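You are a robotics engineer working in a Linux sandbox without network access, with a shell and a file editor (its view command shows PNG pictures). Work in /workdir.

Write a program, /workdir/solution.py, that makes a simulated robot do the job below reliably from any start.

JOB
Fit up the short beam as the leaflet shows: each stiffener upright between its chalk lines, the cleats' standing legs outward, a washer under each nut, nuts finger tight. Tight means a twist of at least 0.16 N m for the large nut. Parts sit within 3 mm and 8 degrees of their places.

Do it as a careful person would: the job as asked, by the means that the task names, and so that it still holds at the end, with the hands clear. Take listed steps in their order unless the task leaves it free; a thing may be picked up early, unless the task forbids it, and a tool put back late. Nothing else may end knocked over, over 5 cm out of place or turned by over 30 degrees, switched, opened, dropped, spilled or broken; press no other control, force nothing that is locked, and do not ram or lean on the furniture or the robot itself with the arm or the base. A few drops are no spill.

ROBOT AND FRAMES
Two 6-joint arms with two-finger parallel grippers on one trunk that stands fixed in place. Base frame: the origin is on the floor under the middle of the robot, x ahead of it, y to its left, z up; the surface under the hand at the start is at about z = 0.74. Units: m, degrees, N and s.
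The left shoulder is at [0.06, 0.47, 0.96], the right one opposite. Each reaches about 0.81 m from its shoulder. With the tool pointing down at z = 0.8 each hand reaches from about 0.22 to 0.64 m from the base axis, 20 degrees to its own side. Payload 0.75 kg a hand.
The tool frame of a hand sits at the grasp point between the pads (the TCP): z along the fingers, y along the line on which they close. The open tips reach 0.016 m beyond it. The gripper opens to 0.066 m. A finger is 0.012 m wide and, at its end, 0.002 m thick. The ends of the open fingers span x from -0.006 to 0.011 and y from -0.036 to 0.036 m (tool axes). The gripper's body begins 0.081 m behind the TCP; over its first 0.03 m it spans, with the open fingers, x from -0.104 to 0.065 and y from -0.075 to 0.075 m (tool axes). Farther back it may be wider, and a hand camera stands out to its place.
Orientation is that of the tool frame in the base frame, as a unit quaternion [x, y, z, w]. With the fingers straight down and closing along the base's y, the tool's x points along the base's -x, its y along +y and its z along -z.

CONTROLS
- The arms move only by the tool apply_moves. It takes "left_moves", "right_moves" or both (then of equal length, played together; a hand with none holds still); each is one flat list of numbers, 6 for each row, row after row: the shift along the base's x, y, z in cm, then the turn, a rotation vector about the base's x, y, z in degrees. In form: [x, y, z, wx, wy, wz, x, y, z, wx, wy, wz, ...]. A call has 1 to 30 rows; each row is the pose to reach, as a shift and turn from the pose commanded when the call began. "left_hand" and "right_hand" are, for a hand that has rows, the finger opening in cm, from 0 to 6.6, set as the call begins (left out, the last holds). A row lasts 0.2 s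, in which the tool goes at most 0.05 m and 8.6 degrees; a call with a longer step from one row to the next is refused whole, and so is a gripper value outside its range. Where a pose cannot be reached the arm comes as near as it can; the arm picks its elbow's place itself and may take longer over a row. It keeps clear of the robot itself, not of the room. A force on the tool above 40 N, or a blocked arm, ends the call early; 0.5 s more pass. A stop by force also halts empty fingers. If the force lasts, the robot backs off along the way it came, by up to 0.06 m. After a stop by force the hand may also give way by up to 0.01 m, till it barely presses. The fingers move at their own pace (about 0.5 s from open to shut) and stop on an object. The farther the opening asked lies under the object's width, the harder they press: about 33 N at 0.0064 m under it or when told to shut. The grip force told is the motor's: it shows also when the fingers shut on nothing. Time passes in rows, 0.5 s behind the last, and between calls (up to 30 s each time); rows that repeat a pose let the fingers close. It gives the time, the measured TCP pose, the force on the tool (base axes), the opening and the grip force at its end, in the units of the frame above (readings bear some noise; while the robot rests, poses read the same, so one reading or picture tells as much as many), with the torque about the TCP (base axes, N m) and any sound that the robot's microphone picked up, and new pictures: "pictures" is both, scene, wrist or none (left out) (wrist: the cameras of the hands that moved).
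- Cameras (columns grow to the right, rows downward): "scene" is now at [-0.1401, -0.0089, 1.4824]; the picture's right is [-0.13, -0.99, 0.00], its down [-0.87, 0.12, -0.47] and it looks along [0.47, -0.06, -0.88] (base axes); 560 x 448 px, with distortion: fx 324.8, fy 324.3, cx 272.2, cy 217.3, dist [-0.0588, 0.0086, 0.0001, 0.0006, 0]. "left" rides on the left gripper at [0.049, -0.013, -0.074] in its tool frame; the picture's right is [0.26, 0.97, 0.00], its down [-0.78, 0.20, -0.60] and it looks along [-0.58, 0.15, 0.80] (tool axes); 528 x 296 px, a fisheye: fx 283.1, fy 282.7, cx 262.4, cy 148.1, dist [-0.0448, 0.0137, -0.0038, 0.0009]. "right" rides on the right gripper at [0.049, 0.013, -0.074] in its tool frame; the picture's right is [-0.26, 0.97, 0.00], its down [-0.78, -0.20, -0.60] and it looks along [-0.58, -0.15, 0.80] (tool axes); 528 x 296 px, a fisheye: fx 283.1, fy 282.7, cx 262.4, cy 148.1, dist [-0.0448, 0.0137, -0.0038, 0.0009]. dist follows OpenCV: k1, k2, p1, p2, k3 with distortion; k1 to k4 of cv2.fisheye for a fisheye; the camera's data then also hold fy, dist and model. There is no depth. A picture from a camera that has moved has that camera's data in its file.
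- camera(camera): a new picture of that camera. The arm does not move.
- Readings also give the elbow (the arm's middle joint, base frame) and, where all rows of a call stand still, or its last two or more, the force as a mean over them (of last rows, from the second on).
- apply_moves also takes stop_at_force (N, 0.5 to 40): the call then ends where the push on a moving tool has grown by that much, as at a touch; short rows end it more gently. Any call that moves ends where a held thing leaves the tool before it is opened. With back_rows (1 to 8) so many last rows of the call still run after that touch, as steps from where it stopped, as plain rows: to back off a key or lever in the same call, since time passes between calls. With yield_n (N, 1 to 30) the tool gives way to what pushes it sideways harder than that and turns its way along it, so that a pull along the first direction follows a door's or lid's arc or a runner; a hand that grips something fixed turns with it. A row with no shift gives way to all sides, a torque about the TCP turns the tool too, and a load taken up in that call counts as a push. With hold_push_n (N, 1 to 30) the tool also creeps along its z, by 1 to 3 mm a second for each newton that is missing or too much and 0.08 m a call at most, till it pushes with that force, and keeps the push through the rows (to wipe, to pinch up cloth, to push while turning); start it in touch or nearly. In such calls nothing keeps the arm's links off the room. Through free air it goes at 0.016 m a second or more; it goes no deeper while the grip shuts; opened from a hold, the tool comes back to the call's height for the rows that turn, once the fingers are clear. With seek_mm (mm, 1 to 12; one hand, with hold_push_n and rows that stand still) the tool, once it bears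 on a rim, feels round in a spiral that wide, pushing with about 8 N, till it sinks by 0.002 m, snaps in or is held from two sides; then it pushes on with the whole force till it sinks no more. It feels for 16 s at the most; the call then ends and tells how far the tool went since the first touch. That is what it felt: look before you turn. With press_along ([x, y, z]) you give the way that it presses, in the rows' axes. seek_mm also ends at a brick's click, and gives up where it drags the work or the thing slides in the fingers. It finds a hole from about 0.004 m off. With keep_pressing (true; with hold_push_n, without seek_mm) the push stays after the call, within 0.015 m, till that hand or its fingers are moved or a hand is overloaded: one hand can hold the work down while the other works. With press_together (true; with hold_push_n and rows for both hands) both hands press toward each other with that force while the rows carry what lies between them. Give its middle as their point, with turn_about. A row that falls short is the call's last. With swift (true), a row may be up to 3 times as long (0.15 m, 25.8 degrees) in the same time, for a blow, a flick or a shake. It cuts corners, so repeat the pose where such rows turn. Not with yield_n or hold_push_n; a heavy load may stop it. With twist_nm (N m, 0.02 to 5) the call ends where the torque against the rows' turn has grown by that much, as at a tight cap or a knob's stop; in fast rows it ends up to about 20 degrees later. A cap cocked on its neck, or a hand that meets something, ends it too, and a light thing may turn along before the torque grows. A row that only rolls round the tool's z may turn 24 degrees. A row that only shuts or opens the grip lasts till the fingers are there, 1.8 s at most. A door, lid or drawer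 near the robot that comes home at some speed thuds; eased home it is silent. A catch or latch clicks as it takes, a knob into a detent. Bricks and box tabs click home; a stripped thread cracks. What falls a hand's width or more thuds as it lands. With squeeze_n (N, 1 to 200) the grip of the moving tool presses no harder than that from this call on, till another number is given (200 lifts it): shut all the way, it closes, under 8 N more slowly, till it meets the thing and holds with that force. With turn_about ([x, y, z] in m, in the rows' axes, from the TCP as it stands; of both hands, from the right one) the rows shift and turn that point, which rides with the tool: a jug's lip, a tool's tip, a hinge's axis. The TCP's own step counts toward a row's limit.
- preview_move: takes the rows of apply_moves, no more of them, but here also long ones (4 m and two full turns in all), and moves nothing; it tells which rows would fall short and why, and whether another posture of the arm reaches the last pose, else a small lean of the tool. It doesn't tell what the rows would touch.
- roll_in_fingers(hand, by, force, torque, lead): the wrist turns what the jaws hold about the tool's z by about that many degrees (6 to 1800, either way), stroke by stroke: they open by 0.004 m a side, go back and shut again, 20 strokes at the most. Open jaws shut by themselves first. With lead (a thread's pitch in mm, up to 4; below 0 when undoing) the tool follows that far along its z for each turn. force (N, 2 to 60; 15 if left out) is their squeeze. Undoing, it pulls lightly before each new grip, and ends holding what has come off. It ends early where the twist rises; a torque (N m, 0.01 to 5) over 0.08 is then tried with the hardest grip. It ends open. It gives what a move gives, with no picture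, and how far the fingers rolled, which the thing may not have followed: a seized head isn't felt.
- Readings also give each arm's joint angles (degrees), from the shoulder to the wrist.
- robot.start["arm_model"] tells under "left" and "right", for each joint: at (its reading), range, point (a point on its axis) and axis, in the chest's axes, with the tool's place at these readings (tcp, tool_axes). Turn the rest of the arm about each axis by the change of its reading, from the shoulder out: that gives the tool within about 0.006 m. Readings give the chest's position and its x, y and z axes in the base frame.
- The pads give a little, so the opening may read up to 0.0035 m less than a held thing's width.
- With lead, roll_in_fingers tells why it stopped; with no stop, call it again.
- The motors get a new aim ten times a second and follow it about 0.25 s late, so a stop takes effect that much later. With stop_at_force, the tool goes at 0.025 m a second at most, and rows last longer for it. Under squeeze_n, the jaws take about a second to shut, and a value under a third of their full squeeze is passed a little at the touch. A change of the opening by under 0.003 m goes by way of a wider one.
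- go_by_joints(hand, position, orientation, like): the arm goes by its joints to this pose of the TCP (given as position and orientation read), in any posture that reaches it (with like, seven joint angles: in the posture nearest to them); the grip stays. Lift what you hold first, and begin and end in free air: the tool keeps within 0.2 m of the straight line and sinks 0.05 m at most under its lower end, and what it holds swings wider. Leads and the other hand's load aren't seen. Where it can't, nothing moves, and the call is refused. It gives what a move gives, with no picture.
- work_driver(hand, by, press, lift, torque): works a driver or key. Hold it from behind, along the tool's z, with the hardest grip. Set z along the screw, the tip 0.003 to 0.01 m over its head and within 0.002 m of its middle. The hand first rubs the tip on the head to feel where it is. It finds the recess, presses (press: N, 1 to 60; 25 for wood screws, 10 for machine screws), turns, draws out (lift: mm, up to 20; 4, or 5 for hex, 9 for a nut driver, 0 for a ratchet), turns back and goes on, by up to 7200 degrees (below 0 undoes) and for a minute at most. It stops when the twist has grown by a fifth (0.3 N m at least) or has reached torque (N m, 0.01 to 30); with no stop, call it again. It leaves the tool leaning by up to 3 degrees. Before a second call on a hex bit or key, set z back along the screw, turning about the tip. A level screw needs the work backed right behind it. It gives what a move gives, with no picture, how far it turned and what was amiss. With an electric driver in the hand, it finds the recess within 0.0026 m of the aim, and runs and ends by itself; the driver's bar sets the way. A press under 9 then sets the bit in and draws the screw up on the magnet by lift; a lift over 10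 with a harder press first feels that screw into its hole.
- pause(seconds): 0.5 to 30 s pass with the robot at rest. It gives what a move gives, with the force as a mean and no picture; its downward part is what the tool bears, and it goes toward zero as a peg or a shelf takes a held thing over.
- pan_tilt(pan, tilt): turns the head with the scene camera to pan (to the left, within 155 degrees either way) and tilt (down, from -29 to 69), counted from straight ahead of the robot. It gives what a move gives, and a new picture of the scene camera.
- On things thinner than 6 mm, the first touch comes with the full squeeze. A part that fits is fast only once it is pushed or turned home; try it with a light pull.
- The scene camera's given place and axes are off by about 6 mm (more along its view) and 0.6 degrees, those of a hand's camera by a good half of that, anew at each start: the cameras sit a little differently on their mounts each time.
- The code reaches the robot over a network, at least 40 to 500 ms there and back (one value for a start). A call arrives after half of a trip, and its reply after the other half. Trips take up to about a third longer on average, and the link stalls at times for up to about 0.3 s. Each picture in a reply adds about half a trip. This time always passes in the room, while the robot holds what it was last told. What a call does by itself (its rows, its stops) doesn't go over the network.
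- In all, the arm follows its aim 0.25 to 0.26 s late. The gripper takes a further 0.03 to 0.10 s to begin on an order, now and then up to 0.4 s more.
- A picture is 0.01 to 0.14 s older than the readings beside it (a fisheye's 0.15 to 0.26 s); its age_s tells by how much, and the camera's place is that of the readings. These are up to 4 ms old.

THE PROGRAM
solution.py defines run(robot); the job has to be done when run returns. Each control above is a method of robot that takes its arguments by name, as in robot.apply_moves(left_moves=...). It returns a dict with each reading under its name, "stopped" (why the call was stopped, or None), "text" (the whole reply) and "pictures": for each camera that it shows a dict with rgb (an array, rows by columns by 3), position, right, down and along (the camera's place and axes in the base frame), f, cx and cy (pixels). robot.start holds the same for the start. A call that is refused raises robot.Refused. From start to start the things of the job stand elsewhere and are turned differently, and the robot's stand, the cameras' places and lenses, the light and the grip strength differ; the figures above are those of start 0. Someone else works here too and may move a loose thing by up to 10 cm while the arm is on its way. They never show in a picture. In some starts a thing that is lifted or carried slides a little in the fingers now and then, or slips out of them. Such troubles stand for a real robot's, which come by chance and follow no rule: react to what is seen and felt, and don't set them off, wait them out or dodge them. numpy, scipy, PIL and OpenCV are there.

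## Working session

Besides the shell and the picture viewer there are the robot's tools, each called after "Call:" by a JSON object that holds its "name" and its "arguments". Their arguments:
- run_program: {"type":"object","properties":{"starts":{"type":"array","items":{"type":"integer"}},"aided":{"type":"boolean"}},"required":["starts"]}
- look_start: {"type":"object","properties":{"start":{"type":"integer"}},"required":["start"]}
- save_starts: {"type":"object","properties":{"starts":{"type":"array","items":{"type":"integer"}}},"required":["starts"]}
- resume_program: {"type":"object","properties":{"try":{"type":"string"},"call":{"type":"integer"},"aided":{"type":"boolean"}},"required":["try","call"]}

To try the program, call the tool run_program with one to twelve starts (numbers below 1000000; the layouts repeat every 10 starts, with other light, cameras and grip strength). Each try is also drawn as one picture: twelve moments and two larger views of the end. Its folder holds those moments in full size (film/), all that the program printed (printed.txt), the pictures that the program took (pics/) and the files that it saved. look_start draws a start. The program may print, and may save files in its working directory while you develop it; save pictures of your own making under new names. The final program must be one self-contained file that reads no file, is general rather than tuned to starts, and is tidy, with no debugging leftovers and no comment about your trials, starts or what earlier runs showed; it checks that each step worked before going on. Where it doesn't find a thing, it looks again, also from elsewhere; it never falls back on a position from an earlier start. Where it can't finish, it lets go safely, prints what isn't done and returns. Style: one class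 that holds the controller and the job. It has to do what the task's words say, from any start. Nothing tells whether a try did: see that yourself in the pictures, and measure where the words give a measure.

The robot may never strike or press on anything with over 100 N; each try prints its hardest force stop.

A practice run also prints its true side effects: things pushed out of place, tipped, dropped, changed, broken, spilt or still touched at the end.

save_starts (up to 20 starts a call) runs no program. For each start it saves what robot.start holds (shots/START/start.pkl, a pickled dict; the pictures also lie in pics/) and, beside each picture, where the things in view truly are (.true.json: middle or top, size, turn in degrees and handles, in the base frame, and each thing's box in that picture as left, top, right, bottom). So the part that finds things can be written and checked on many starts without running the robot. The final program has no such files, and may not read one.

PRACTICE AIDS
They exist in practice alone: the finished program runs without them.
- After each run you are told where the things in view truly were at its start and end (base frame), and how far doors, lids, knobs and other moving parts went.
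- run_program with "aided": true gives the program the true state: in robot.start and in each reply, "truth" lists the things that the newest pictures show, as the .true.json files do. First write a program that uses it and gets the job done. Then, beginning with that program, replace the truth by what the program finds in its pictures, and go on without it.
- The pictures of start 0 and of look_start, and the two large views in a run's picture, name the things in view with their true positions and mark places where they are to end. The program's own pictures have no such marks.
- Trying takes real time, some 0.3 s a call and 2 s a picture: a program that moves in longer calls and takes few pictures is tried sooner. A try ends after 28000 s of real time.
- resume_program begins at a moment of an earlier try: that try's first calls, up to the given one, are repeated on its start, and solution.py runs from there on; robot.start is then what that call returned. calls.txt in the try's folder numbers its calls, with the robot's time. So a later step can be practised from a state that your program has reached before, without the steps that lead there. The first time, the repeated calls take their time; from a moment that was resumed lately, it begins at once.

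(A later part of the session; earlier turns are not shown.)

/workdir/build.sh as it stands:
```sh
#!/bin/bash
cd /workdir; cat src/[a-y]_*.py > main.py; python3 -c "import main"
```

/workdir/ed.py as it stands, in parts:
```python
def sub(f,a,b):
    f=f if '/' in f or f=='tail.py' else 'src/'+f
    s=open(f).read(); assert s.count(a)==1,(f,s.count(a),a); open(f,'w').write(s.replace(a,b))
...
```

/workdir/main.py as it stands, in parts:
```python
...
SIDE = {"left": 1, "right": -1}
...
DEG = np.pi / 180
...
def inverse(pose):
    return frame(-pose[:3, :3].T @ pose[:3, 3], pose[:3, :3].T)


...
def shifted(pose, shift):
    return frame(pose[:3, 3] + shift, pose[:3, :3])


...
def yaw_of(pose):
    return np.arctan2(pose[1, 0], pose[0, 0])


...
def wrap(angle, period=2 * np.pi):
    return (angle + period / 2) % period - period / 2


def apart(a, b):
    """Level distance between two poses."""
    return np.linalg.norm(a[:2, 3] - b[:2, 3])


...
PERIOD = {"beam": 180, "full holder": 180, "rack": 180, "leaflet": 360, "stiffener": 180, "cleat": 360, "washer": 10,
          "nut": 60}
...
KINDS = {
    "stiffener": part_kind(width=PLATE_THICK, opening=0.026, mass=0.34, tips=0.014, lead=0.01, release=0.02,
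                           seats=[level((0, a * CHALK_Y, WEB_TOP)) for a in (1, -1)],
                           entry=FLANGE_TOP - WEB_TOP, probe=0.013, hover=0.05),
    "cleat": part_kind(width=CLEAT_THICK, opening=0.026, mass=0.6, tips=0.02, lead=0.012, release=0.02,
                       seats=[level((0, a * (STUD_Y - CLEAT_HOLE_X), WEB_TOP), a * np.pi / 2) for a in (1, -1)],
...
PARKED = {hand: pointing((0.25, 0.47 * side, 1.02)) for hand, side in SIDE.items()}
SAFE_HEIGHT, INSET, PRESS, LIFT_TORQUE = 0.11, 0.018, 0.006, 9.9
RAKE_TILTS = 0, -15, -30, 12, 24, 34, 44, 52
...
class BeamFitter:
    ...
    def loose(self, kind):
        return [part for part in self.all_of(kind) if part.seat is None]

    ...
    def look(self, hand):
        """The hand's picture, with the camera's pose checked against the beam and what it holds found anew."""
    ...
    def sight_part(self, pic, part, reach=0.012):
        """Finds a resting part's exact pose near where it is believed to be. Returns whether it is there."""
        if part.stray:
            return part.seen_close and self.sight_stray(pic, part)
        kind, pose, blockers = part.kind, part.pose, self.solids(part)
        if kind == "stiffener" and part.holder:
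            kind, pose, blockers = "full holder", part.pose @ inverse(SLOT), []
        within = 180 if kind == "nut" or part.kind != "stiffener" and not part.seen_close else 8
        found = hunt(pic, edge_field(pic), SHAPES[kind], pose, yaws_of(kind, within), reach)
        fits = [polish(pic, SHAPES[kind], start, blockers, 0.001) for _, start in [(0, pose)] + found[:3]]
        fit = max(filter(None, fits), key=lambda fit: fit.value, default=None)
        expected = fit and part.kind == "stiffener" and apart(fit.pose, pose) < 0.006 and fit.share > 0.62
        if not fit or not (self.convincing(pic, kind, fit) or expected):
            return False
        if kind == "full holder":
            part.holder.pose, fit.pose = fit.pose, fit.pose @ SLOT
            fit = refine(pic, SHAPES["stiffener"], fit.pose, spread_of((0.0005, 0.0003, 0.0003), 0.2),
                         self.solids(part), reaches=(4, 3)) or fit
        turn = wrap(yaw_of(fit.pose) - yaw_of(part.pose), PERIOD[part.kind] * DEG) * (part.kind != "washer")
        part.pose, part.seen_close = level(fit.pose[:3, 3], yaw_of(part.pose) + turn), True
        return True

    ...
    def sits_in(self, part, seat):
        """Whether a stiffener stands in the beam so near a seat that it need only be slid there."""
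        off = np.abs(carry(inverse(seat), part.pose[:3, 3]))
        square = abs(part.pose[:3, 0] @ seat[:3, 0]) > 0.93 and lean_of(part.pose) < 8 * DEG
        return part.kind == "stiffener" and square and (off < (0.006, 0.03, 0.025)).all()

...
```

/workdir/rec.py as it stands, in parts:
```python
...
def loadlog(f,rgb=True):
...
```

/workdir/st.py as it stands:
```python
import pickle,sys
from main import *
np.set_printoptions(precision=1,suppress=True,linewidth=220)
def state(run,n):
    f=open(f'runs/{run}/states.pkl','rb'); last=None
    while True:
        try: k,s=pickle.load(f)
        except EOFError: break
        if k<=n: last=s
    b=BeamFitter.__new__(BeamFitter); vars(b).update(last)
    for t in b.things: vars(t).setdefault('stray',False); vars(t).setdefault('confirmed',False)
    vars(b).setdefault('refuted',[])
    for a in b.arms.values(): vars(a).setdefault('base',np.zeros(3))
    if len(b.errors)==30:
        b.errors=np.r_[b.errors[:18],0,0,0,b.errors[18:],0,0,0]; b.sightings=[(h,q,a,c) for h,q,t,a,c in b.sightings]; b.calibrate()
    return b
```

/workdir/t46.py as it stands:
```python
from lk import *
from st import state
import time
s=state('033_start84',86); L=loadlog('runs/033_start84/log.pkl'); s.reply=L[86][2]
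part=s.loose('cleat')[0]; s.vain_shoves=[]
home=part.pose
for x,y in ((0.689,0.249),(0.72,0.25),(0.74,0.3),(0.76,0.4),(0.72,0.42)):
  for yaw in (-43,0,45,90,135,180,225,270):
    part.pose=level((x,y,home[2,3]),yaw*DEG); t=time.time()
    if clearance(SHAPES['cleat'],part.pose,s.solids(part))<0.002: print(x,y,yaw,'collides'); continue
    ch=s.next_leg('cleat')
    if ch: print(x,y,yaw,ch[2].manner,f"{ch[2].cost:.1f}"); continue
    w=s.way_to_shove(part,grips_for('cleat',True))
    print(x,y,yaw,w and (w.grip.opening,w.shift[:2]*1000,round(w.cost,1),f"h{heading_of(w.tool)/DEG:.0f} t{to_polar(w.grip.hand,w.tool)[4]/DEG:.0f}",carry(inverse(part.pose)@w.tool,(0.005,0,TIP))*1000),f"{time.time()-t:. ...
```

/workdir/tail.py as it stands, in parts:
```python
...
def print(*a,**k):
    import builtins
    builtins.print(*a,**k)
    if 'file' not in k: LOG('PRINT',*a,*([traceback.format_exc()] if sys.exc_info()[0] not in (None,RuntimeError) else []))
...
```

Call:
{"name": "run_program", "arguments": {"starts": [705,710,720,735], "aided": true}}

```text
start 705: the program ran to its end; ended at 616 s after 296 calls; force stops 1, the hardest at 40 N; side effects: none; picture: runs/042_start705/film.png
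truly, at the start (base frame, m): stiffener plate middle [0.3, 0.295, 0.762], turned -90.0 degrees; end cleat middle [0.568, 0.253, 0.765], turned -166.0 degrees; stiffener plate middle [0.3, -0.395, 0.762], turned -90.0 degrees; end cleat middle [0.415, -0.321, 0.765], turned 19.0 degrees; thick washer middle [0.27, 0.136, 0.758], turned -90.0 degrees; thick washer middle [0.27, 0.082, 0.758], turned -90.0 degrees; thick washer middle [0.27, 0.028, 0.758], turned -90.0 degrees; thick washer middle [0.27, -0.026, 0.758], turned -90.0 degrees; large nut middle [0.324, -0.02, 0.746], turned 15.0 degrees; large nut middle [0.345, -0.222, 0.746], turned 42.0 degrees; large nut middle [0.219, -0.161, 0.746], turned 24.0 degrees; large nut middle [0.224, -0.222, 0.746], turned 33.0 degrees
truly, at the end (base frame, m): stiffener plate middle [0.444, -0.007, 0.814], turned 0.0 degrees; end cleat middle [0.568, 0.253, 0.765], turned -166.0 degrees; stiffener plate middle [0.445, -0.096, 0.814], turned -179.0 degrees; end cleat middle [0.415, -0.321, 0.765], turned 19.0 degrees; thick washer middle [0.27, 0.136, 0.758], turned -90.0 degrees; thick washer middle [0.27, 0.082, 0.758], turned -90.0 degrees; thick washer middle [0.27, 0.028, 0.758], turned -90.0 degrees; thick washer middle [0.27, -0.026, 0.758], turned -90.0 degrees; large nut middle [0.324, -0.02, 0.746], turned 15.0 degrees; large nut middle [0.345, -0.222, 0.746], turned 42.0 degrees; large nut middle [0.219, -0.161, 0.746], turned 24.0 degrees; large nut middle [0.224, -0.222, 0.746], turned 33.0 degrees
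Trouble: injected drop
Trouble: the stiffener is not on its seat
Trouble: the stiffener would not go in
Trouble: the stiffener is not on its seat
Trouble: the stiffener is not on its seat
Trouble: the stiffener is not on its seat
The beam is fitted up.

start 710: the program ran to its end; ended at 402 s after 133 calls; force stops 0; side effects: none; picture: runs/042_start710/film.png
truly, at the start (base frame, m): stiffener plate middle [0.3, 0.295, 0.762], turned -90.0 degrees; end cleat middle [0.418, 0.22, 0.765], turned -128.0 degrees; stiffener plate middle [0.3, -0.395, 0.762], turned -90.0 degrees; end cleat middle [0.492, -0.298, 0.765], turned 25.0 degrees; thick washer middle [0.27, 0.136, 0.758], turned -90.0 degrees; thick washer middle [0.27, 0.082, 0.758], turned -90.0 degrees; thick washer middle [0.27, 0.028, 0.758], turned -90.0 degrees; thick washer middle [0.27, -0.026, 0.758], turned -90.0 degrees; large nut middle [0.35, -0.04, 0.746], turned -119.0 degrees; large nut middle [0.26, -0.122, 0.746], turned -15.0 degrees; large nut middle [0.374, -0.26, 0.746], turned 1.0 degrees; large nut middle [0.236, -0.258, 0.746], turned 17.0 degrees; beam leaflet middle [0.674, 0.011, 0.873], turned -76.0 degrees
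truly, at the end (base frame, m): stiffener plate middle [0.445, -0.006, 0.814], turned 0.0 degrees; end cleat middle [0.418, 0.22, 0.765], turned -128.0 degrees; stiffener plate middle [0.445, -0.096, 0.814], turned 0.0 degrees; end cleat middle [0.492, -0.298, 0.765], turned 25.0 degrees; thick washer middle [0.27, 0.136, 0.758], turned -90.0 degrees; thick washer middle [0.27, 0.082, 0.758], turned -90.0 degrees; thick washer middle [0.27, 0.028, 0.758], turned -90.0 degrees; thick washer middle [0.27, -0.026, 0.758], turned -90.0 degrees; large nut middle [0.35, -0.04, 0.746], turned -119.0 degrees; large nut middle [0.26, -0.122, 0.746], turned -15.0 degrees; large nut middle [0.374, -0.26, 0.746], turned 1.0 degrees; large nut middle [0.236, -0.258, 0.746], turned 17.0 degrees
Trouble: injected drop
The beam is fitted up.

start 720: the program ran to its end; ended at 353 s after 119 calls; force stops 0; side effects: none; picture: runs/042_start720/film.png
truly, at the start (base frame, m): stiffener plate middle [0.3, 0.295, 0.762], turned -90.0 degrees; end cleat middle [0.418, 0.22, 0.765], turned -128.0 degrees; stiffener plate middle [0.3, -0.395, 0.762], turned -90.0 degrees; end cleat middle [0.492, -0.298, 0.765], turned 25.0 degrees; thick washer middle [0.27, 0.136, 0.758], turned -90.0 degrees; thick washer middle [0.27, 0.082, 0.758], turned -90.0 degrees; thick washer middle [0.27, 0.028, 0.758], turned -90.0 degrees; thick washer middle [0.27, -0.026, 0.758], turned -90.0 degrees; large nut middle [0.35, -0.04, 0.746], turned -119.0 degrees; large nut middle [0.26, -0.122, 0.746], turned -15.0 degrees; large nut middle [0.374, -0.26, 0.746], turned 1.0 degrees; large nut middle [0.236, -0.258, 0.746], turned 17.0 degrees; beam leaflet middle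 [0.674, 0.011, 0.873], turned -76.0 degrees
truly, at the end (base frame, m): stiffener plate middle [0.446, -0.004, 0.814], turned 0.0 degrees; end cleat middle [0.418, 0.22, 0.765], turned -128.0 degrees; stiffener plate middle [0.445, -0.094, 0.814], turned 179.0 degrees; end cleat middle [0.492, -0.298, 0.765], turned 25.0 degrees; thick washer middle [0.27, 0.136, 0.758], turned -90.0 degrees; thick washer middle [0.27, 0.082, 0.758], turned -90.0 degrees; thick washer middle [0.27, 0.028, 0.758], turned -90.0 degrees; thick washer middle [0.27, -0.026, 0.758], turned -90.0 degrees; large nut middle [0.35, -0.04, 0.746], turned -119.0 degrees; large nut middle [0.26, -0.122, 0.746], turned -15.0 degrees; large nut middle [0.374, -0.26, 0.746], turned 1.0 degrees; large nut middle [0.236, -0.258, 0.746], turned 17.0 degrees
Trouble: injected drop
The beam is fitted up.

start 735: the program ran to its end; ended at 420 s after 151 calls; force stops 0; side effects: none; picture: runs/042_start735/film.png
truly, at the start (base frame, m): stiffener plate middle [0.3, 0.295, 0.762], turned -90.0 degrees; end cleat middle [0.568, 0.253, 0.765], turned -166.0 degrees; stiffener plate middle [0.3, -0.395, 0.762], turned -90.0 degrees; end cleat middle [0.415, -0.321, 0.765], turned 19.0 degrees; thick washer middle [0.27, 0.136, 0.758], turned -90.0 degrees; thick washer middle [0.27, 0.082, 0.758], turned -90.0 degrees; thick washer middle [0.27, 0.028, 0.758], turned -90.0 degrees; thick washer middle [0.27, -0.026, 0.758], turned -90.0 degrees; large nut middle [0.324, -0.02, 0.746], turned 15.0 degrees; large nut middle [0.345, -0.222, 0.746], turned 42.0 degrees; large nut middle [0.219, -0.161, 0.746], turned 24.0 degrees; large nut middle [0.224, -0.222,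 0.746], turned 33.0 degrees; beam leaflet middle [0.663, -0.114, 0.873], turned -92.0 degrees
truly, at the end (base frame, m): stiffener plate middle [0.444, -0.005, 0.814], turned 0.0 degrees; end cleat middle [0.568, 0.253, 0.765], turned -166.0 degrees; stiffener plate middle [0.445, -0.094, 0.814], turned -180.0 degrees; end cleat middle [0.415, -0.321, 0.765], turned 19.0 degrees; thick washer middle [0.27, 0.136, 0.758], turned -90.0 degrees; thick washer middle [0.27, 0.082, 0.758], turned -90.0 degrees; thick washer middle [0.27, 0.028, 0.758], turned -90.0 degrees; thick washer middle [0.27, -0.026, 0.758], turned -90.0 degrees; large nut middle [0.324, -0.02, 0.746], turned 15.0 degrees; large nut middle [0.345, -0.222, 0.746], turned 42.0 degrees; large nut middle [0.219, -0.161, 0.746], turned 24.0 degrees; large nut middle [0.224, -0.222, 0.746], turned 33.0 degrees
Trouble: injected drop
The beam is fitted up.
```

```bash
cd /workdir && cp clean_v2.py solution.py; for k in 710 720 735; do echo == $k; grep "DROP\|STANDUP\|SHOVE\|HANDOVER\|PRINT\|!\|END" runs/042_start$k/dev.txt | cut -c1-170; done; echo == 705; grep -v " see False" runs/042_start705/dev.txt | cut -c1-190
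```

```text
== 710
43/117s DROP [-165.2 -344.4   19.4] y90 L22
PRINT Trouble: injected drop
52/139s STANDUP stiffener 2 [-168.8 -344.9   -9.5] y91 L90 true [0.259, -0.395] z0.74 y-89 t90
52/139s SHOVE stiffener [-168.8 -344.9   -9.5] y91 L90 (array([  0., -60.,   0.]), 'right', np.float64(-15.000000000000002))
60/167s STANDUP stiffener 2 [-169.4 -398.    -8.6] y91 L90 true [0.259, -0.449] z0.74 y-89 t90
60/167s SHOVE stiffener [-169.4 -398.    -8.6] y91 L90 (array([  0., -60.,   0.]), 'right', np.float64(-15.000000000000002))
69/199s STANDUP stiffener 2 [-167.3 -450.7   -8.8] y93 L90 true [0.262, -0.503] z0.74 y-87 t90
82/248s STANDUP stiffener 1 [ -80.3 -449.3   -8.6] y90 L90 true [0.386, -0.5] z0.74 y90 t90
87/271s HANDOVER right
PRINT The beam is fitted up.
133/402s END {'stiffener': 0, 'cleat': 0, 'washer': 0, 'nut': 0} cpu 75
== 720
26/82s DROP [-162.8  342.7   21.6] y-91 L17
PRINT Trouble: injected drop
35/105s STANDUP stiffener 2 [-165.3  347.8   -8.6] y93 L90 true [0.26, 0.299] z0.74 y-87 t90
35/105s SHOVE stiffener [-165.3  347.8   -8.6] y93 L90 (array([ 0., 60.,  0.]), 'left', np.float64(7.016709298534876e-15))
43/140s STANDUP stiffener 2 [-162.5  404.6   -8.2] y91 L90 true [0.264, 0.354] z0.74 y-89 t90
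43/140s SHOVE stiffener [-162.5  404.6   -8.2] y91 L90 (array([-0.8, 30. ,  0. ]), 'left', np.float64(-15.000000000000002))
51/169s STANDUP stiffener 2 [-162.7  429.2   -9.5] y91 L90 true [0.264, 0.378] z0.74 y-89 t90
51/169s SHOVE stiffener [-162.7  429.2   -9.5] y91 L90 (array([ 0., 30.,  0.]), 'left', np.float64(-15.000000000000002))
59/199s STANDUP stiffener 2 [-163.6  451.6   -8.1] y90 L86 true [0.264, 0.402] z0.74 y-90 t90
63/220s HANDOVER left
PRINT The beam is fitted up.
119/353s END {'stiffener': 0, 'cleat': 0, 'washer': 0, 'nut': 0} cpu 66
== 735
46/116s DROP [-166.  -342.7   20.9] y90 L22
PRINT Trouble: injected drop
55/136s STANDUP stiffener 1 [-203.7 -345.    -8.2] y91 L90 true [0.262, -0.395] z0.74 y-89 t90
55/136s SHOVE stiffener [-203.7 -345.    -8.2] y91 L90 (array([ 0., 60.,  0.]), 'right', np.float64(-15.000000000000002))
63/163s STANDUP stiffener 1 [-206.4 -288.5   -7.1] y93 L79 true [0.26, -0.338] z0.74 y-87 t90
63/163s SHOVE stiffener [-206.4 -288.5   -7.1] y93 L79 (array([  0., -60.,   0.]), 'right', np.float64(7.016709298534876e-15))
71/194s STANDUP stiffener 1 [-203.2 -338.6   -8.3] y94 L90 true [0.261, -0.387] z0.74 y-86 t90
71/194s SHOVE stiffener [-203.2 -338.6   -8.3] y94 L90 (array([  0., -60.,   0.]), 'right', np.float64(-15.000000000000002))
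79/221s STANDUP stiffener 1 [-202.8 -391.9   -8.3] y91 L90 true [0.262, -0.442] z0.74 y-89 t90
79/221s SHOVE stiffener [-202.8 -391.9   -8.3] y91 L90 (array([  0., -60.,   0.]), 'right', np.float64(-15.000000000000002))
87/248s STANDUP stiffener 1 [-200.2 -444.6   -8.5] y91 L90 true [0.264, -0.496] z0.74 y-88 t90
88/265s STANDUP stiffener 1 [-198.1 -446.2   -8.5] y91 L86 true [0.264, -0.496] z0.74 y-88 t90
88/265s SHOVE stiffener [-198.1 -446.2   -8.5] y91 L86 (array([  0., -60.,   0.]), 'right', np.float64(-15.000000000000002))
98/291s STANDUP stiffener 1 [-198.6 -500.1   -3.8] y92 L94 true [0.265, -0.551] z0.74 y-88 t90
102/308s HANDOVER right
PRINT The beam is fitted up.
151/420s END {'stiffener': 0, 'cleat': 0, 'washer': 0, 'nut': 0} cpu 90
== 705
5/5s survey le[ 642 -116] ra[254  57] wa[254 138] wa[254  84] wa[254  30] wa[255 -24] ho[ 283 -393] st[ 283 -393] ho[286 294] st[286 294] nu[300 -18] nu[ 328 -220] cl[ 399 -322] cl[552 250]
10/34s arm left True [436.5 -50.1 752.1] [-1.2 -0.1 -0.2  2.3  1.4  1.8] [ 0.6 -0.1 -7.5] [-0.2 -0.  -0. ]
16/56s arm right True [440.1 -47.7 752.3] [-1.1 -0.7  0.2  4.4  0.9 -1.5] [-1.7 -0.8 -8.8] [-0.1  0.1 -0. ]
17/60s PLAN stiffener [-144.7  343.7   -9. ] y-89 -> 0 seat left c1.5 t25 h-89>-0 0s
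18/65s  see True s1.00 q0.83 n118 [-143.9  342.6  -10. ] y-90 moved [ 0.8 -1.1 -1. ] beam s0.76 q0.61 n104 true [0.3, 0.295] z0.743 y-90 t0
19/67s  see True s0.99 q0.87 n133 [-143.9  341.8   -9.8] y-90 moved [ 0.  -0.8  0.2] beam s0.82 q0.62 n82 true [0.3, 0.295] z0.743 y-90 t0
22/71s  grasp w 0.0076 32.7 off [-0.2  0.3 -0. ]
24/75s   contact move err [11.2  0.8  6.4] F [1.5, -0.7, -3.2] [-163.8  342.8   22.3] y-90 L18
24/75s DROP [-163.8  342.8   22.3] y-90 L18
   !25 stopped in row 2 (left hand): the force on the tool passed its limit at 40 N (the readings are from after the 
PRINT Trouble: injected drop
31/85s notice stiffener [('stiffener', '[-168.6  343.9   -8.3] y91 L90')]
33/96s  CONFIRM stiffener [-168.6  343.9   -8.3] y91 L90 -> True [-168.   343.8   -8.4] y91 L90 true [0.258, 0.293] z0.74 y-89 t90 9s
33/96s STANDUP stiffener 2 [-168.   343.8   -8.4] y91 L90 true [0.258, 0.293] z0.74 y-89 t90
33/96s SHOVE stiffener [-168.   343.8   -8.4] y91 L90 (array([ 0., 60.,  0.]), 'left', np.float64(-15.000000000000002))
34/113s  see True nofit [-168.8  343.4   -8.3] y91 L90 moved [-0.9 -0.4  0.2] beam s0.82 q0.70 n44 true [0.258, 0.293] z0.74 y-89 t90
37/117s   contact move err [-1.4  1.   0.2] F [-0.6, 0.2, 2.5] None
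38/120s   contact move err [ 0.9 -1.7  2.1] F [3.1, -4.1, -0.4] None
39/121s   contact move err [-0.1  1.4  1.2] F [1.8, -0.9, -2.0] None
41/130s  CONFIRM stiffener [-168.8  391.4   -8.2] y91 L90 -> True [-167.5  396.1   -8.2] y93 L90 true [0.258, 0.345] z0.74 y-87 t90 9s
41/130s STANDUP stiffener 2 [-167.5  396.1   -8.2] y93 L90 true [0.258, 0.345] z0.74 y-87 t90
41/130s SHOVE stiffener [-167.5  396.1   -8.2] y93 L90 (array([ 0., 60.,  0.]), 'left', np.float64(-15.000000000000002))
42/145s  see True nofit [-168.3  398.1   -7.6] y94 L92 moved [-0.8  2.1  0.6] beam nofit true [0.258, 0.345] z0.74 y-87 t90
45/149s   contact move err [-1.1  1.1 -0.2] F [0.4, -0.9, 1.7] None
46/152s   contact move err [-0.1 -1.1  0.8] F [2.6, -2.4, -2.4] None
47/153s   contact move err [-0.3  0.4 -0.7] F [0.9, -1.4, -3.4] None
49/159s  CONFIRM stiffener [-168.4  446.1   -7.5] y94 L92 -> True [-167.8  449.9   -8.2] y92 L90 true [0.26, 0.4] z0.74 y-88 t90 7s
49/159s STANDUP stiffener 2 [-167.8  449.9   -8.2] y92 L90 true [0.26, 0.4] z0.74 y-88 t90
49/159s SHOVE stiffener [-167.8  449.9   -8.2] y92 L90 (array([ 0., 60.,  0.]), 'left', np.float64(-15.000000000000002))
50/171s  see True nofit [-166.4  451.6   -8.6] y92 L90 moved [ 1.4  1.6 -0.4] beam nofit true [0.26, 0.4] z0.74 y-88 t90
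53/176s   contact move err [-0.8 -0.2 -0.2] F [0.9, 0.1, 2.5] None
54/178s   contact move err [ 0.4 -2.9 -0.7] F [2.5, -1.9, -3.0] None
55/180s   contact move err [ 0.5 -0.4 -0.6] F [2.4, -1.5, -3.8] None
57/186s  CONFIRM stiffener [-166.4  499.6   -8.6] y92 L90 -> True [-166.1  500.6   -9.5] y91 L89 true [0.261, 0.452] z0.74 y-89 t90 9s
57/186s STANDUP stiffener 2 [-166.1  500.6   -9.5] y91 L89 true [0.261, 0.452] z0.74 y-89 t90
57/186s SHOVE stiffener [-166.1  500.6   -9.5] y91 L89 (array([29.1, 52.5,  0. ]), 'left', np.float64(-15.000000000000002))
58/199s  see True nofit [-166.2  501.3   -7.8] y91 L90 moved [-0.1  0.7  1.8] beam nofit true [0.261, 0.452] z0.74 y-89 t90
61/203s   contact move err [-1.3 -0.6 -0.6] F [0.5, 0.3, 1.8] None
62/206s   contact move err [-2.5 -2.  -0.4] F [-5.7, -3.1, 9.9] None
63/208s   contact move err [1.3 0.7 0.6] F [0.4, 0.5, -3.1] None
65/214s  CONFIRM stiffener [-143.   543.3   -7.7] y91 L90 -> True [-146.8  531.2   -8.4] y92 L90 true [0.28, 0.483] z0.74 y-88 t90 9s
65/214s STANDUP stiffener 2 [-146.8  531.2   -8.4] y92 L90 true [0.28, 0.483] z0.74 y-88 t90
66/227s  see True nofit [-145.   529.8   -8.8] y92 L90 moved [ 1.8 -1.4 -0.3] beam nofit true [0.28, 0.483] z0.74 y-88 t90
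69/232s  grasp w 0.0375 32.7 off [-0.8  1.  -0.1]
69/232s HANDOVER left
71/242s  held [ 0.   0.2 -0.9] [ 0.  -0.2 -0.5]  beam s0.96 q0.85 n89 at [-111.2   47.   168.5] y20 L55 lean55.0 true [0.339, -0.016] z0.917 y21 t55
74/251s   contact move err [ 4.9  1.2 -1.5] F [1.5, 1.1, 1.7] None
80/262s PUTASIDE right
81/268s  held [ 2.  -0.4  2.3] [-0.1 -3.2 -0.3]  beam s1.00 q0.83 n62 at [-142.6 -101.7    9. ] y90 lean3.6 true [0.302, -0.154] z0.759 y91 t3
83/270s   contact move err [2.5 2.7 1. ] F [0.5, -2.9, 2.8] [-142.1  -99.8  -13.1] y90
86/274s  see True s0.97 q0.69 n94 [-139.   -96.2  -12.5] y90 moved [ 3.1  3.6 -0.5] beam s0.93 q0.75 n93 true [0.306, -0.146] z0.74 y90 t0
86/274s PLAN stiffener [-139.   -96.2  -12.5] y90 -> 0 seat right c0.7 t20 h90>0 0s
87/279s  see True s0.88 q0.58 n109 [-138.3  -96.2  -13.5] y91 moved [ 0.8  0.  -1. ] beam s0.69 q0.53 n72 true [0.306, -0.146] z0.74 y90 t0
92/285s  grasp w 0.0078 33.0 off [ 0.4 -0.8 -0.4]
93/290s  held [ 0.1  0.  -0.5] [-0.2  0.5  0.1]  beam s0.99 q0.91 n231 at [  0.6  45.8 102.9] y18 lean0.7 true [0.445, -0.005] z0.854 y18 t1
94/292s  held [ 0.1 -0.   0.1] [0.  0.2 0.1]  beam s1.00 q0.93 n224 at [ 0.6 46.  90.6] y18 lean0.6 true [0.445, -0.004] z0.842 y19 t1
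99/298s   contact move err [-0.9  2.1  0. ] F [1.2, 0.7, -1.1] [-1.3 46.8 69. ] y19
100/300s   contact move err [-1.2  1.4  1.7] F [0.5, 1.0, -1.7] [-1.5 46.2 49.1] y18
101/302s   contact move err [-0.   2.3  4.6] F [-0.4, 0.1, 1.5] [-0.2 47.3 45.1] y18
103/306s   contact move err [0.4 1.  2.9] F [-1.6, -5.6, 0.3] [ 0.4 46.  45.4] y0
106/310s  seated False [-0.  48.6 43.9] y0 lean0.0 beam s0.94 q0.81 n263 true [0.445, -0.002] z0.795 y1 t0
PRINT Trouble: the stiffener is not on its seat
106/310s PLAN stiffener [-0.  48.6 43.9] y0 -> 0 seat right c0.9 t25 h1>0 0s
107/313s  see True s0.96 q0.69 n96 [ 7.5 48.5 43.9] y0 moved [ 7.6 -0.1 -0. ] beam s0.98 q0.83 n259 true [0.445, -0.002] z0.795 y1 t0
108/315s  see True s0.97 q0.66 n92 [ 7.  48.5 44.2] y0 moved [-0.5  0.   0.3] beam s0.96 q0.81 n239 true [0.445, -0.002] z0.795 y1 t0
112/321s  grasp w 0.0075 33.4 off [-0.8 -1.3 -0.5]
113/324s  held [0.3 0.  0.8] [ 0.2 -0.   0.1]  beam s0.99 q0.90 n265 at [ -2.8  45.8 104.5] y16 L10 lean10.4 true [0.438, -0.004] z0.847 y16 t10
114/325s  held [ 0.1 -0.   0.1] [-0.   0.1  0. ]  beam s0.99 q0.91 n263 at [-1.1 43.4 93.1] y16 L10 lean10.5 true [0.44, -0.006] z0.835 y16 t10
119/332s   contact move err [0.8 8.7 9.2] F [2.5, 2.8, -2.5] [-2.6 46.5 78.3] y16 L10
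120/333s   contact move err [ 0.3  6.1 14.8] F [-4.3, -7.7, -3.6] [ -2.3  53.1 101. ] y17 L9
121/334s  held [ 0.1 -0.   0.1] [-0.   0.1  0. ]  beam s0.99 q0.90 n259 at [ -0.9  47.9 100.1] y16 L10 lean10.2 true [0.44, -0.002] z0.842 y17 t10
126/341s   contact move err [-0.1  8.7  8.4] F [1.4, 3.0, -1.4] [-3.5 46.3 77.6] y16 L10
127/342s   contact move err [0.2 3.1 5.1] F [-3.1, -4.4, -4.4] [-3.4 49.5 90.6] y17 L10
128/343s  held [ 1.3 -0.   3.7] [-0.  -0.7  0. ]  beam s0.99 q0.89 n257 at [ 2.6 45.3 89.9] y16 L9 lean9.5 true [0.443, -0.004] z0.834 y17 t9
133/350s   contact move err [0.7 8.4 7.3] F [1.7, 3.4, -2.1] [ 1.4 46.2 76.5] y17 L9
134/351s   contact move err [1.4 2.9 8.3] F [-4.1, -6.4, -4.1] [ 3.  49.2 92.8] y17 L9
135/352s  held [0.1 0.  0.1] [-0.1  0.1  0. ]  beam s0.99 q0.89 n252 at [-8.  44.4 91.2] y16 L11 lean11.3 true [0.433, -0.005] z0.833 y17 t11
140/359s   contact move err [1.4 9.5 7.8] F [2.0, 4.1, -2.0] [-6.9 46.5 77. ] y16 L10
141/360s   contact move err [-0.   2.2  5.2] F [-3.0, -6.0, -4.3] [-7.  48.7 90.2] y17 L10
142/362s  held [ 0.1 -0.   0.1] [-0.   0.   0.1]  beam s0.99 q0.90 n258 at [ 2.  44.  90.6] y17 L10 lean10.0 true [0.443, -0.005] z0.834 y17 t9
147/368s   contact move err [ 3.6 11.  14.6] F [1.5, 3.5, -1.9] [ 4.7 49.2 83.7] y17 L8
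148/369s   contact move err [0.3 3.  6. ] F [-2.5, -5.1, -4.6] [ 5.  52.4 97.7] y17 L8
149/371s  held [ 0.1 -0.   0.1] [-0.  0.  0.]  beam s0.99 q0.90 n257 at [-5.3 48.4 99. ] y16 L10 lean10.3 true [0.436, -0.001] z0.843 y17 t10
154/377s   contact move err [ 2.3 11.9 11.5] F [2.6, 3.7, -1.3] [-5.9 49.1 80.7] y17 L10
155/378s   contact move err [0.6 2.5 6.2] F [-2.6, -4.4, -4.8] [-5.2 51.8 95. ] y17 L10
156/380s  held [ 0.1 -0.   0. ] [0.  0.2 0. ]  beam s0.99 q0.91 n248 at [ 6.3 44.7 90. ] y17 L9 lean9.4 true [0.447, -0.005] z0.834 y17 t9
161/386s   contact move err [ 3.5 10.1 14.3] F [2.4, 2.5, -1.5] [ 9.1 48.4 83.4] y17 L8
162/387s   contact move err [0.9 3.4 8.4] F [-4.4, -5.1, -5.2] [10.  52.1 99.7] y18 L8
163/389s  held [ 0.2  0.  -0. ] [0.  0.2 0.1]  beam s0.98 q0.92 n248 at [-12.3  43.5  88.9] y16 L12 lean12.3 true [0.429, -0.005] z0.831 y16 t11
168/396s   contact move err [ 1.5 10.   8. ] F [2.9, 3.6, -2.0] [-11.7  46.6  77.3] y16 L11
169/397s   contact move err [-0.3  3.9  8.6] F [-3.9, -5.8, -4.1] [-11.9  50.7  93.9] y17 L11
PRINT Trouble: the stiffener would not go in
169/397s PUTASIDE right
170/404s  held [0.3 0.  0.7] [-0.4 -0.1 -0.2]  beam nofit at [  51.2 -302.6   12.3] y-90 lean0.2 true [0.495, -0.348] z0.763 y-90 t1
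172/406s   contact move err [1.6 2.7 3.2] F [-0.9, -1.1, -0.1] [  54.5 -300.5  -11.2] y-90
175/410s  see True s0.95 q0.75 n101 [  54.6 -299.4  -13.7] y-90 moved [ 0.2  1.1 -1.3] beam nofit true [0.499, -0.344] z0.74 y-90 t0
175/410s PLAN stiffener [  54.6 -299.4  -13.7] y-90 -> 0 seat right c0.7 t20 h-90>0 0s
176/414s  see True s0.86 q0.70 n107 [  54.4 -300.   -14.2] y-90 moved [-0.3 -0.6 -0.5] beam nofit true [0.499, -0.344] z0.74 y-90 t0
179/417s  grasp w 0.0077 33.6 off [ 0.  -0.  -0.4]
180/423s  held [-1.4  0.  -3.8] [-0.  -0.   0.2]  beam s1.00 q0.91 n238 at [ -1.2  41.7 105.2] y18 lean0.7 true [0.437, -0.011] z0.856 y18 t1
181/425s  held [ 0.1 -0.   0.1] [-0.   0.1  0.1]  beam s1.00 q0.92 n221 at [-1.2 42.6 86.5] y18 lean0.8 true [0.437, -0.01] z0.837 y18 t1
186/431s   contact move err [2.6 1.7 4.6] F [0.8, 2.1, 0.0] [ 2.6 44.2 73.6] y19
187/433s   contact move err [-0.4  3.4  2. ] F [-0.5, -1.6, -5.0] [ 1.9 47.7 83.6] y19
188/434s  held [ 0.2 -0.   0.1] [ 0.   0.3 -0. ]  beam s0.99 q0.92 n219 at [ 0.8 45.1 86.4] y18 lean0.7 true [0.439, -0.008] z0.838 y19 t0
193/440s   contact move err [ 2.8 -0.1  4.3] F [2.8, 0.7, 2.0] [ 2.7 42.2 73.3] y18
194/441s   contact move err [-0.1  2.   1.7] F [1.0, 1.6, -5.4] [ 2.4 44.3 83. ] y19
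195/442s  held [ 0.3 -0.  -0. ] [ 0.   0.6 -0.1]  beam s0.99 q0.91 n230 at [ 4.4 39.9 85.8] y18 lean1.4 true [0.443, -0.012] z0.838 y19 t1
200/448s   contact move err [-0.1 -0.  -1.1] F [0.2, 0.9, -1.6] [ 4.  42.2 67.8] y18
201/450s   contact move err [ 0.1  0.5 -0.6] F [1.7, 1.5, -1.6] [ 4.1 42.7 46.9] y18
202/451s   contact move err [0.1 1.7 3. ] F [0.9, 2.1, -0.7] [ 4.2 44.2 43.5] y19
204/455s   contact move err [1.  1.8 0.5] F [-4.6, -7.8, -2.2] [ 7.7 44.3 43. ] y0
205/456s   contact move err [0.9 4.6 4.1] F [-3.8, -7.0, -2.7] [ 7.6 46.9 51.6] y0
206/458s   contact move err [-0.1  3.3  4.9] F [1.2, 2.1, -2.3] [ 6.5 45.5 47.4] y1
207/459s   contact move err [-0.   2.6  4.4] F [2.1, 2.5, -1.7] [ 6.6 44.9 44.9] y1
208/460s   contact move err [0.9 4.1 5.5] F [-4.1, -5.1, -2.6] [ 7.5 46.3 53. ] y0
209/462s   contact move err [0.4 4.8 7.7] F [-0.3, -2.0, -2.4] [ 7.  47.2 50.2] y1
210/464s   contact move err [0.9 3.8 7.1] F [0.6, 2.3, -1.7] [ 7.6 46.1 47.6] y0
211/465s   contact move err [2.2 7.1 9.7] F [-4.7, -6.8, -3.4] [ 7.5 47.4 57.2] y17
212/468s   contact move err [1.5 5.3 6.7] F [1.5, 2.8, -1.9] [ 6.8 45.6 47.2] y18
214/472s   contact move err [1.2 1.1 6.3] F [-0.4, -1.3, -3.0] [ 6.9 43.  48.8] y0
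215/474s   contact move err [0.9 2.  6.5] F [-1.8, -2.9, -2.6] [ 6.6 44.  47. ] y0
216/474s   contact move err [0.7 0.2 1.4] F [-2.5, -5.0, -3.2] [ 6.3 41.9 48.9] y0
217/476s   contact move err [0.8 2.6 6.8] F [-1.4, -2.0, -2.5] [ 6.5 44.5 49.3] y0
218/478s   contact move err [1.6 4.6 9. ] F [1.1, 1.6, -1.8] [ 7.4 46.8 49.5] y0
221/481s  seated False [ 0.  51.3 44.3] y1 lean0.0 beam s0.88 q0.78 n232 true [0.445, 0.001] z0.795 y1 t0
PRINT Trouble: the stiffener is not on its seat
221/481s PLAN stiffener [ 0.  51.3 44.3] y1 -> 0 seat left c0.8 t25 h2>0 0s
223/494s  see True s0.99 q0.88 n93 [ 1.2 50.8 44.3] y2 moved [ 1.1 -0.5 -0. ] beam s0.96 q0.85 n226 true [0.445, 0.001] z0.795 y1 t0
228/500s  grasp w 0.0079 32.9 off [-0.6 -0.6 -0.3]
229/501s   contact move err [ 0.6 -0.2  0.6] F [-4.0, 7.1, -3.3] [ 0.5 44.7 48.1] y-0
230/503s   contact move err [ 1.  -1.   1.6] F [1.6, -2.5, 6.5] [ 1.  43.8 44.1] y-0
231/504s   contact move err [ 0.9 -1.5  1.3] F [-3.9, 5.7, -3.3] [ 0.8 43.4 48.8] y0
232/505s   contact move err [ 0.8 -1.1  1.7] F [1.9, -4.2, 5.9] [ 0.8 43.6 44.2] y0
233/506s   contact move err [ 1.  -1.3  1.3] F [-3.5, 6.1, -3.4] [ 0.9 43.7 48.8] y-0
234/508s   contact move err [ 0.8 -1.6  1.8] F [-0.2, -1.3, 2.0] [ 0.8 43.1 44.3] y-0
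235/509s   contact move err [ 1.3 -1.1  2.2] F [-3.4, 6.2, -4.2] [ 1.3 43.9 49.7] y0
236/510s   contact move err [ 0.8 -1.4  2.2] F [0.8, -2.7, -1.7] [ 0.9 43.4 44.7] y0
237/512s   contact move err [ 1.  -2.   2.1] F [-3.1, 5.0, -2.8] [ 0.9 43.  49.5] y0
238/513s   contact move err [ 0.8 -2.5  3.1] F [1.7, -1.6, -1.2] [ 0.7 42.3 45.6] y-0
239/514s   contact move err [ 0.8 -2.2  4. ] F [2.4, -2.4, -0.3] [ 0.7 42.6 44.5] y0
242/518s  seated True [-0.2 43.2 44.2] y-0 lean0.0 beam s0.96 q0.85 n244 true [0.444, -0.007] z0.795 y0 t0
242/518s PLAN stiffener [-144.6 -342.5   -9. ] y89 -> 1 seat right c1.0 t-0 h89>0 0s
244/529s  see True s0.91 q0.78 n142 [-143.4 -345.4   -9.9] y90 moved [ 1.1 -2.8 -0.9] beam nofit true [0.3, -0.395] z0.743 y-90 t0
245/531s  see True s0.94 q0.75 n164 [-143.3 -341.1   -9.4] y90 moved [0.1 4.2 0.4] beam nofit true [0.3, -0.395] z0.743 y-90 t0
246/533s  see True s0.94 q0.77 n166 [-143.1 -341.2   -9.5] y90 moved [ 0.2 -0.1 -0. ] beam nofit true [0.3, -0.395] z0.743 y-90 t0
249/537s  grasp w 0.0076 33.2 off [-1.  -1.6 -0.5]
250/543s  held [ 0.1 -0.2 -0.3] [0.4 0.2 0.1]  beam s0.99 q0.88 n207 at [  1.3 -45.7 103.6] y-18 lean0.7 true [0.442, -0.094] z0.855 y162 t1
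251/545s  held [ 0.3  0.  -0.1] [ 0.   0.6 -0. ]  beam s0.99 q0.91 n200 at [  1.2 -44.2  91.9] y-18 lean1.0 true [0.442, -0.093] z0.844 y162 t1
256/551s   contact move err [ 1.3 -1.2  2.7] F [3.2, 0.6, 0.1] [  1.2 -46.2  71.7] y-18
257/553s   contact move err [ 1.8 -0.9  1. ] F [0.8, 0.4, -0.9] [  1.6 -45.9  48.5] y-18
258/554s   contact move err [ 1.8 -1.   2.4] F [-1.0, -1.3, 1.6] [  1.6 -46.   42.9] y-18
260/558s   contact move err [1.4 3.4 2.7] F [-4.9, -3.8, -2.3] [  5.3 -41.4  45.2] y0
261/559s   contact move err [-0.   1.4  0.1] F [6.6, 5.7, -4.8] [  3.8 -43.6  47.6] y0
262/560s   contact move err [1.3 1.  5.2] F [2.8, 2.8, -3.5] [  5.2 -43.9  47.6] y0
263/562s   contact move err [0.8 0.3 2.3] F [2.2, 1.7, 9.1] [  4.7 -44.6  42.8] y0
266/566s  seated False [ -0.1 -41.9  43.3] y0 lean0.0 beam s0.98 q0.89 n209 true [0.445, -0.092] z0.795 y-180 t0
PRINT Trouble: the stiffener is not on its seat
266/566s PLAN stiffener [ -0.1 -41.9  43.3] y0 -> 1 seat right c0.6 t0 h0>0 0s
267/568s  see True s0.88 q0.69 n114 [  7.2 -42.   44.6] y0 moved [ 7.3 -0.1  1.3] beam s0.99 q0.89 n240 true [0.445, -0.092] z0.795 y-180 t0
268/570s  see True s0.93 q0.77 n116 [  0.1 -42.   45.1] y0 moved [-7.1 -0.   0.5] beam s0.99 q0.88 n234 true [0.445, -0.092] z0.795 y-180 t0
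273/577s  grasp w 0.0073 33.1 off [-0.8  1.3 -0.6]
274/578s   contact move err [-0.   1.3 -1.3] F [4.9, 6.6, -1.2] [ -0.2 -45.8  46.2] y0
275/579s   contact move err [0.1 1.1 3.9] F [1.3, 3.2, 1.3] [ -0.1 -46.   46.4] y0
276/580s   contact move err [0.7 1.  4.6] F [-3.9, -1.6, 6.7] [  0.5 -46.   45.1] y0
279/584s  seated False [  0.1 -43.   44.9] y0 lean0.0 beam s0.99 q0.91 n211 true [0.445, -0.093] z0.795 y-180 t0
PRINT Trouble: the stiffener is not on its seat
279/584s PLAN stiffener [  0.1 -43.   44.9] y0 -> 1 seat right c0.1 t0 h0>0 0s
280/587s  see True s0.97 q0.70 n120 [ -1.  -42.7  46.1] y0 moved [-1.1  0.3  1.2] beam s0.98 q0.90 n214 true [0.445, -0.093] z0.795 y-180 t0
285/593s  grasp w 0.0077 33.3 off [ 0.5  2.1 -0.3]
286/594s   contact move err [ 1.3  1.2 -0.9] F [4.5, 5.1, -1.6] [  1.  -47.2  46.6] y-18
287/596s   contact move err [1.7 1.5 5.8] F [3.0, 3.7, 0.7] [  1.5 -46.8  46.3] y-18
289/599s   contact move err [0.2 1.1 4.1] F [5.2, 5.9, -0.7] [ -1.3 -47.3  46.6] y0
290/601s   contact move err [0.4 0.8 5.9] F [-0.9, -2.5, 8.8] [ -1.1 -47.6  46.5] y0
293/604s  seated True [ -0.1 -45.8  43.3] y1 lean0.0 beam s0.98 q0.91 n214 true [0.445, -0.096] z0.795 y-179 t0
294/608s  seated True [  0.4 -45.5  43. ] y1 lean0.0 beam s0.97 q0.84 n315 true [0.445, -0.096] z0.795 y-179 t0
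295/610s  seated True [ 0.  43.  44.2] y0 lean0.0 beam s0.99 q0.88 n345 true [0.444, -0.007] z0.795 y0 t0
PRINT The beam is fitted up.
296/616s END {'stiffener': 0, 'cleat': 0, 'washer': 0, 'nut': 0} cpu 82
```

```bash
cd /workdir && python3 - <<'E'
from ed import *
sub('src/e_find.py','''        turn = wrap(yaw_of(fit.pose) - yaw_of(part.pose), PERIOD[part.kind] * DEG) * (part.kind != "washer")
''','''        if any(self.sits_in(part, self.beam @ seat) for seat in KINDS[part.kind].seats):
            across = (inverse(self.beam) @ fit.pose)[0, 3]
            fit.pose = shifted(fit.pose, (np.clip(across, -FLANGE_PLAY, FLANGE_PLAY) - across) * self.beam[:3, 0])
        turn = wrap(yaw_of(fit.pose) - yaw_of(part.pose), PERIOD[part.kind] * DEG) * (part.kind != "washer")
''')
sub('src/d_control.py','SAFE_HEIGHT, INSET, PRESS, LIFT_TORQUE = 0.11, 0.018, 0.006, 9.9','SAFE_HEIGHT, INSET, FLANGE_PLAY, PRESS, LIFT_TORQUE = 0.11, 0.018, 0.0012, 0.006, 9.9')
E
./build.sh; awk 'length>120' main.py; grep -n "PLATE_\(LONG\|THICK\|TALL\)\b.*=\|FLANGE" src/b_shapes.py | head; cat lk.py; cat > t55.py <<'E'
from lk import *
from st import state
import pickle
L=loadlog('runs/042_start705/log.pkl')
for n0,n in ((106,107),(266,267),(221,223)):
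    s=state('042_start705',n0); s.reply=L[n][2]
    part=min(s.loose('stiffener'),key=lambda p:apart(p.pose,s.beam)); hand=[h for h in SIDE if h in L[n][2]['pictures']][0]
    p=s.reply['pictures'][hand]; p['rgb']=cv2.imdecode(np.frombuffer(p['png'],np.uint8),1)[:,:,::-1] if 'rgb' not in p else p['rgb']
    print((inverse(s.beam)@part.pose)[:3,3]*1000, s.sight_part(s.look(hand),part),(inverse(s.beam)@part.pose)[:3,3]*1000)
E
OMP_NUM_THREADS=1 python3 t55.py
```

```text
91:BENCH_Z, FARTHEST, BEARER, FLANGE_TOP, WEB_TOP, STUD_TOP = 0.74, 0.85, 0.012, 0.082, 0.0435, 0.0684
99:    solids = [box((-inner, -end, FLANGE_TOP - WEB_TOP), (inner, end, WEB_TOP))]
101:        solids += [box((a * inner, -end, 0), (a * outer, end, FLANGE_TOP)),
103:        for x, z, weight in ((outer, FLANGE_TOP, 1), (inner, FLANGE_TOP, 1), (outer, 0, 0.5),
109:            edges += [line((a * outer, b * end, 0), (a * outer, b * end, FLANGE_TOP)),
110:                      line((a * inner, b * end, WEB_TOP + fillet), (a * inner, b * end, FLANGE_TOP)),
112:                      line((a * inner, chalk, FLANGE_TOP), (a * outer, chalk, FLANGE_TOP), bright=True),
122:PLATE_HALF, PLATE_THICK, PLATE_TALL = 0.072, 0.008, 0.038
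243:    "stiffener": part_kind(width=PLATE_THICK, opening=0.026, mass=0.34, tips=0.014, lead=0.01, release=0.02,
245:                           entry=FLANGE_TOP - WEB_TOP, probe=0.013, hover=0.05),
import pickle
from main import *
from rec import loadlog
from dev import show,mont
np.set_printoptions(precision=1,suppress=True,linewidth=220)
def looks(run,off=0,what=None):
    L=loadlog(run+'/log.pkl'); f=open(run+'/looks.pkl','rb'); out=[]
    while True:
        try: d=SimpleNamespace(**pickle.load(f))
        except EOFError: return out
        if what and d.what not in what: continue
        r=L[d.n-off][2]
        if not r['pictures']: continue
        d.cam,raw=list(r['pictures'].items())[0]; d.pic=picture(raw); d.pic.pose=d.pose; d.reply=r
        d.pic.free=np.unpackbits(d.free)[:d.pic.free.size].reshape(d.pic.free.shape); out.append(d)
[-0.  48.6 43.9] True [ 1.2 48.5 43.9]
[ -0.1 -41.9  43.3] True [  1.2 -42.   44.6]
[ 0.  51.3 44.3] True [ 1.2 50.8 44.3]
```

```bash
cd /workdir && ./build.sh && cp main.py solution.py && cp main.py clean_v3.py && rm -rf src_v3 && cp -r src src_v3 && python3 -c "import solution" && (python3 -m pyflakes solution.py 2>/dev/null || true); grep -n "^class \|open(\|pickle\|truth" solution.py; OMP_NUM_THREADS=1 timeout 100 python3 t46.py | awk '{print $1,$2,$3,$4,$5,$6,$7,$8,$NF}' | grep -v drag
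```

```text
1105:class BeamFitter:
0.689 0.249 -43 (0.032, array([-43.9, 40.9]), np.float64(8.0), 'h-111 2s
0.689 0.249 0 (0.032, array([-52., 30.]), np.float64(8.4), 'h71 1s
0.689 0.249 270 (0.0, array([ 0., 60.]), np.float64(4.4), 4s
0.72 0.25 -43 (0.032, array([-43.9, 40.9]), np.float64(11.9), 'h68 2s
0.72 0.25 0 (0.032, array([-52., -30.]), np.float64(14.1), 'h77 2s
0.72 0.25 270 (0.032, array([ 0., 30.]), np.float64(6.1), 3s
0.74 0.3 -43 (0.032, array([-17.5, 57.4]), np.float64(12.7), 'h-108 2s
0.74 0.3 0 (0.0, array([ 0., 30.]), np.float64(14.6), 2s
0.76 0.4 -43 (0.032, array([-8.8, 28.7]), np.float64(12.0), 'h-100 3s
0.76 0.4 0 (0.032, array([-52., -30.]), np.float64(14.7), 'h89 2s
0.76 0.4 180 (0.032, array([-60., 0.]), np.float64(6.7), 'h84 2s
0.72 0.42 0 (0.032, array([-60., 0.]), np.float64(7.5), 'h-94 2s
```

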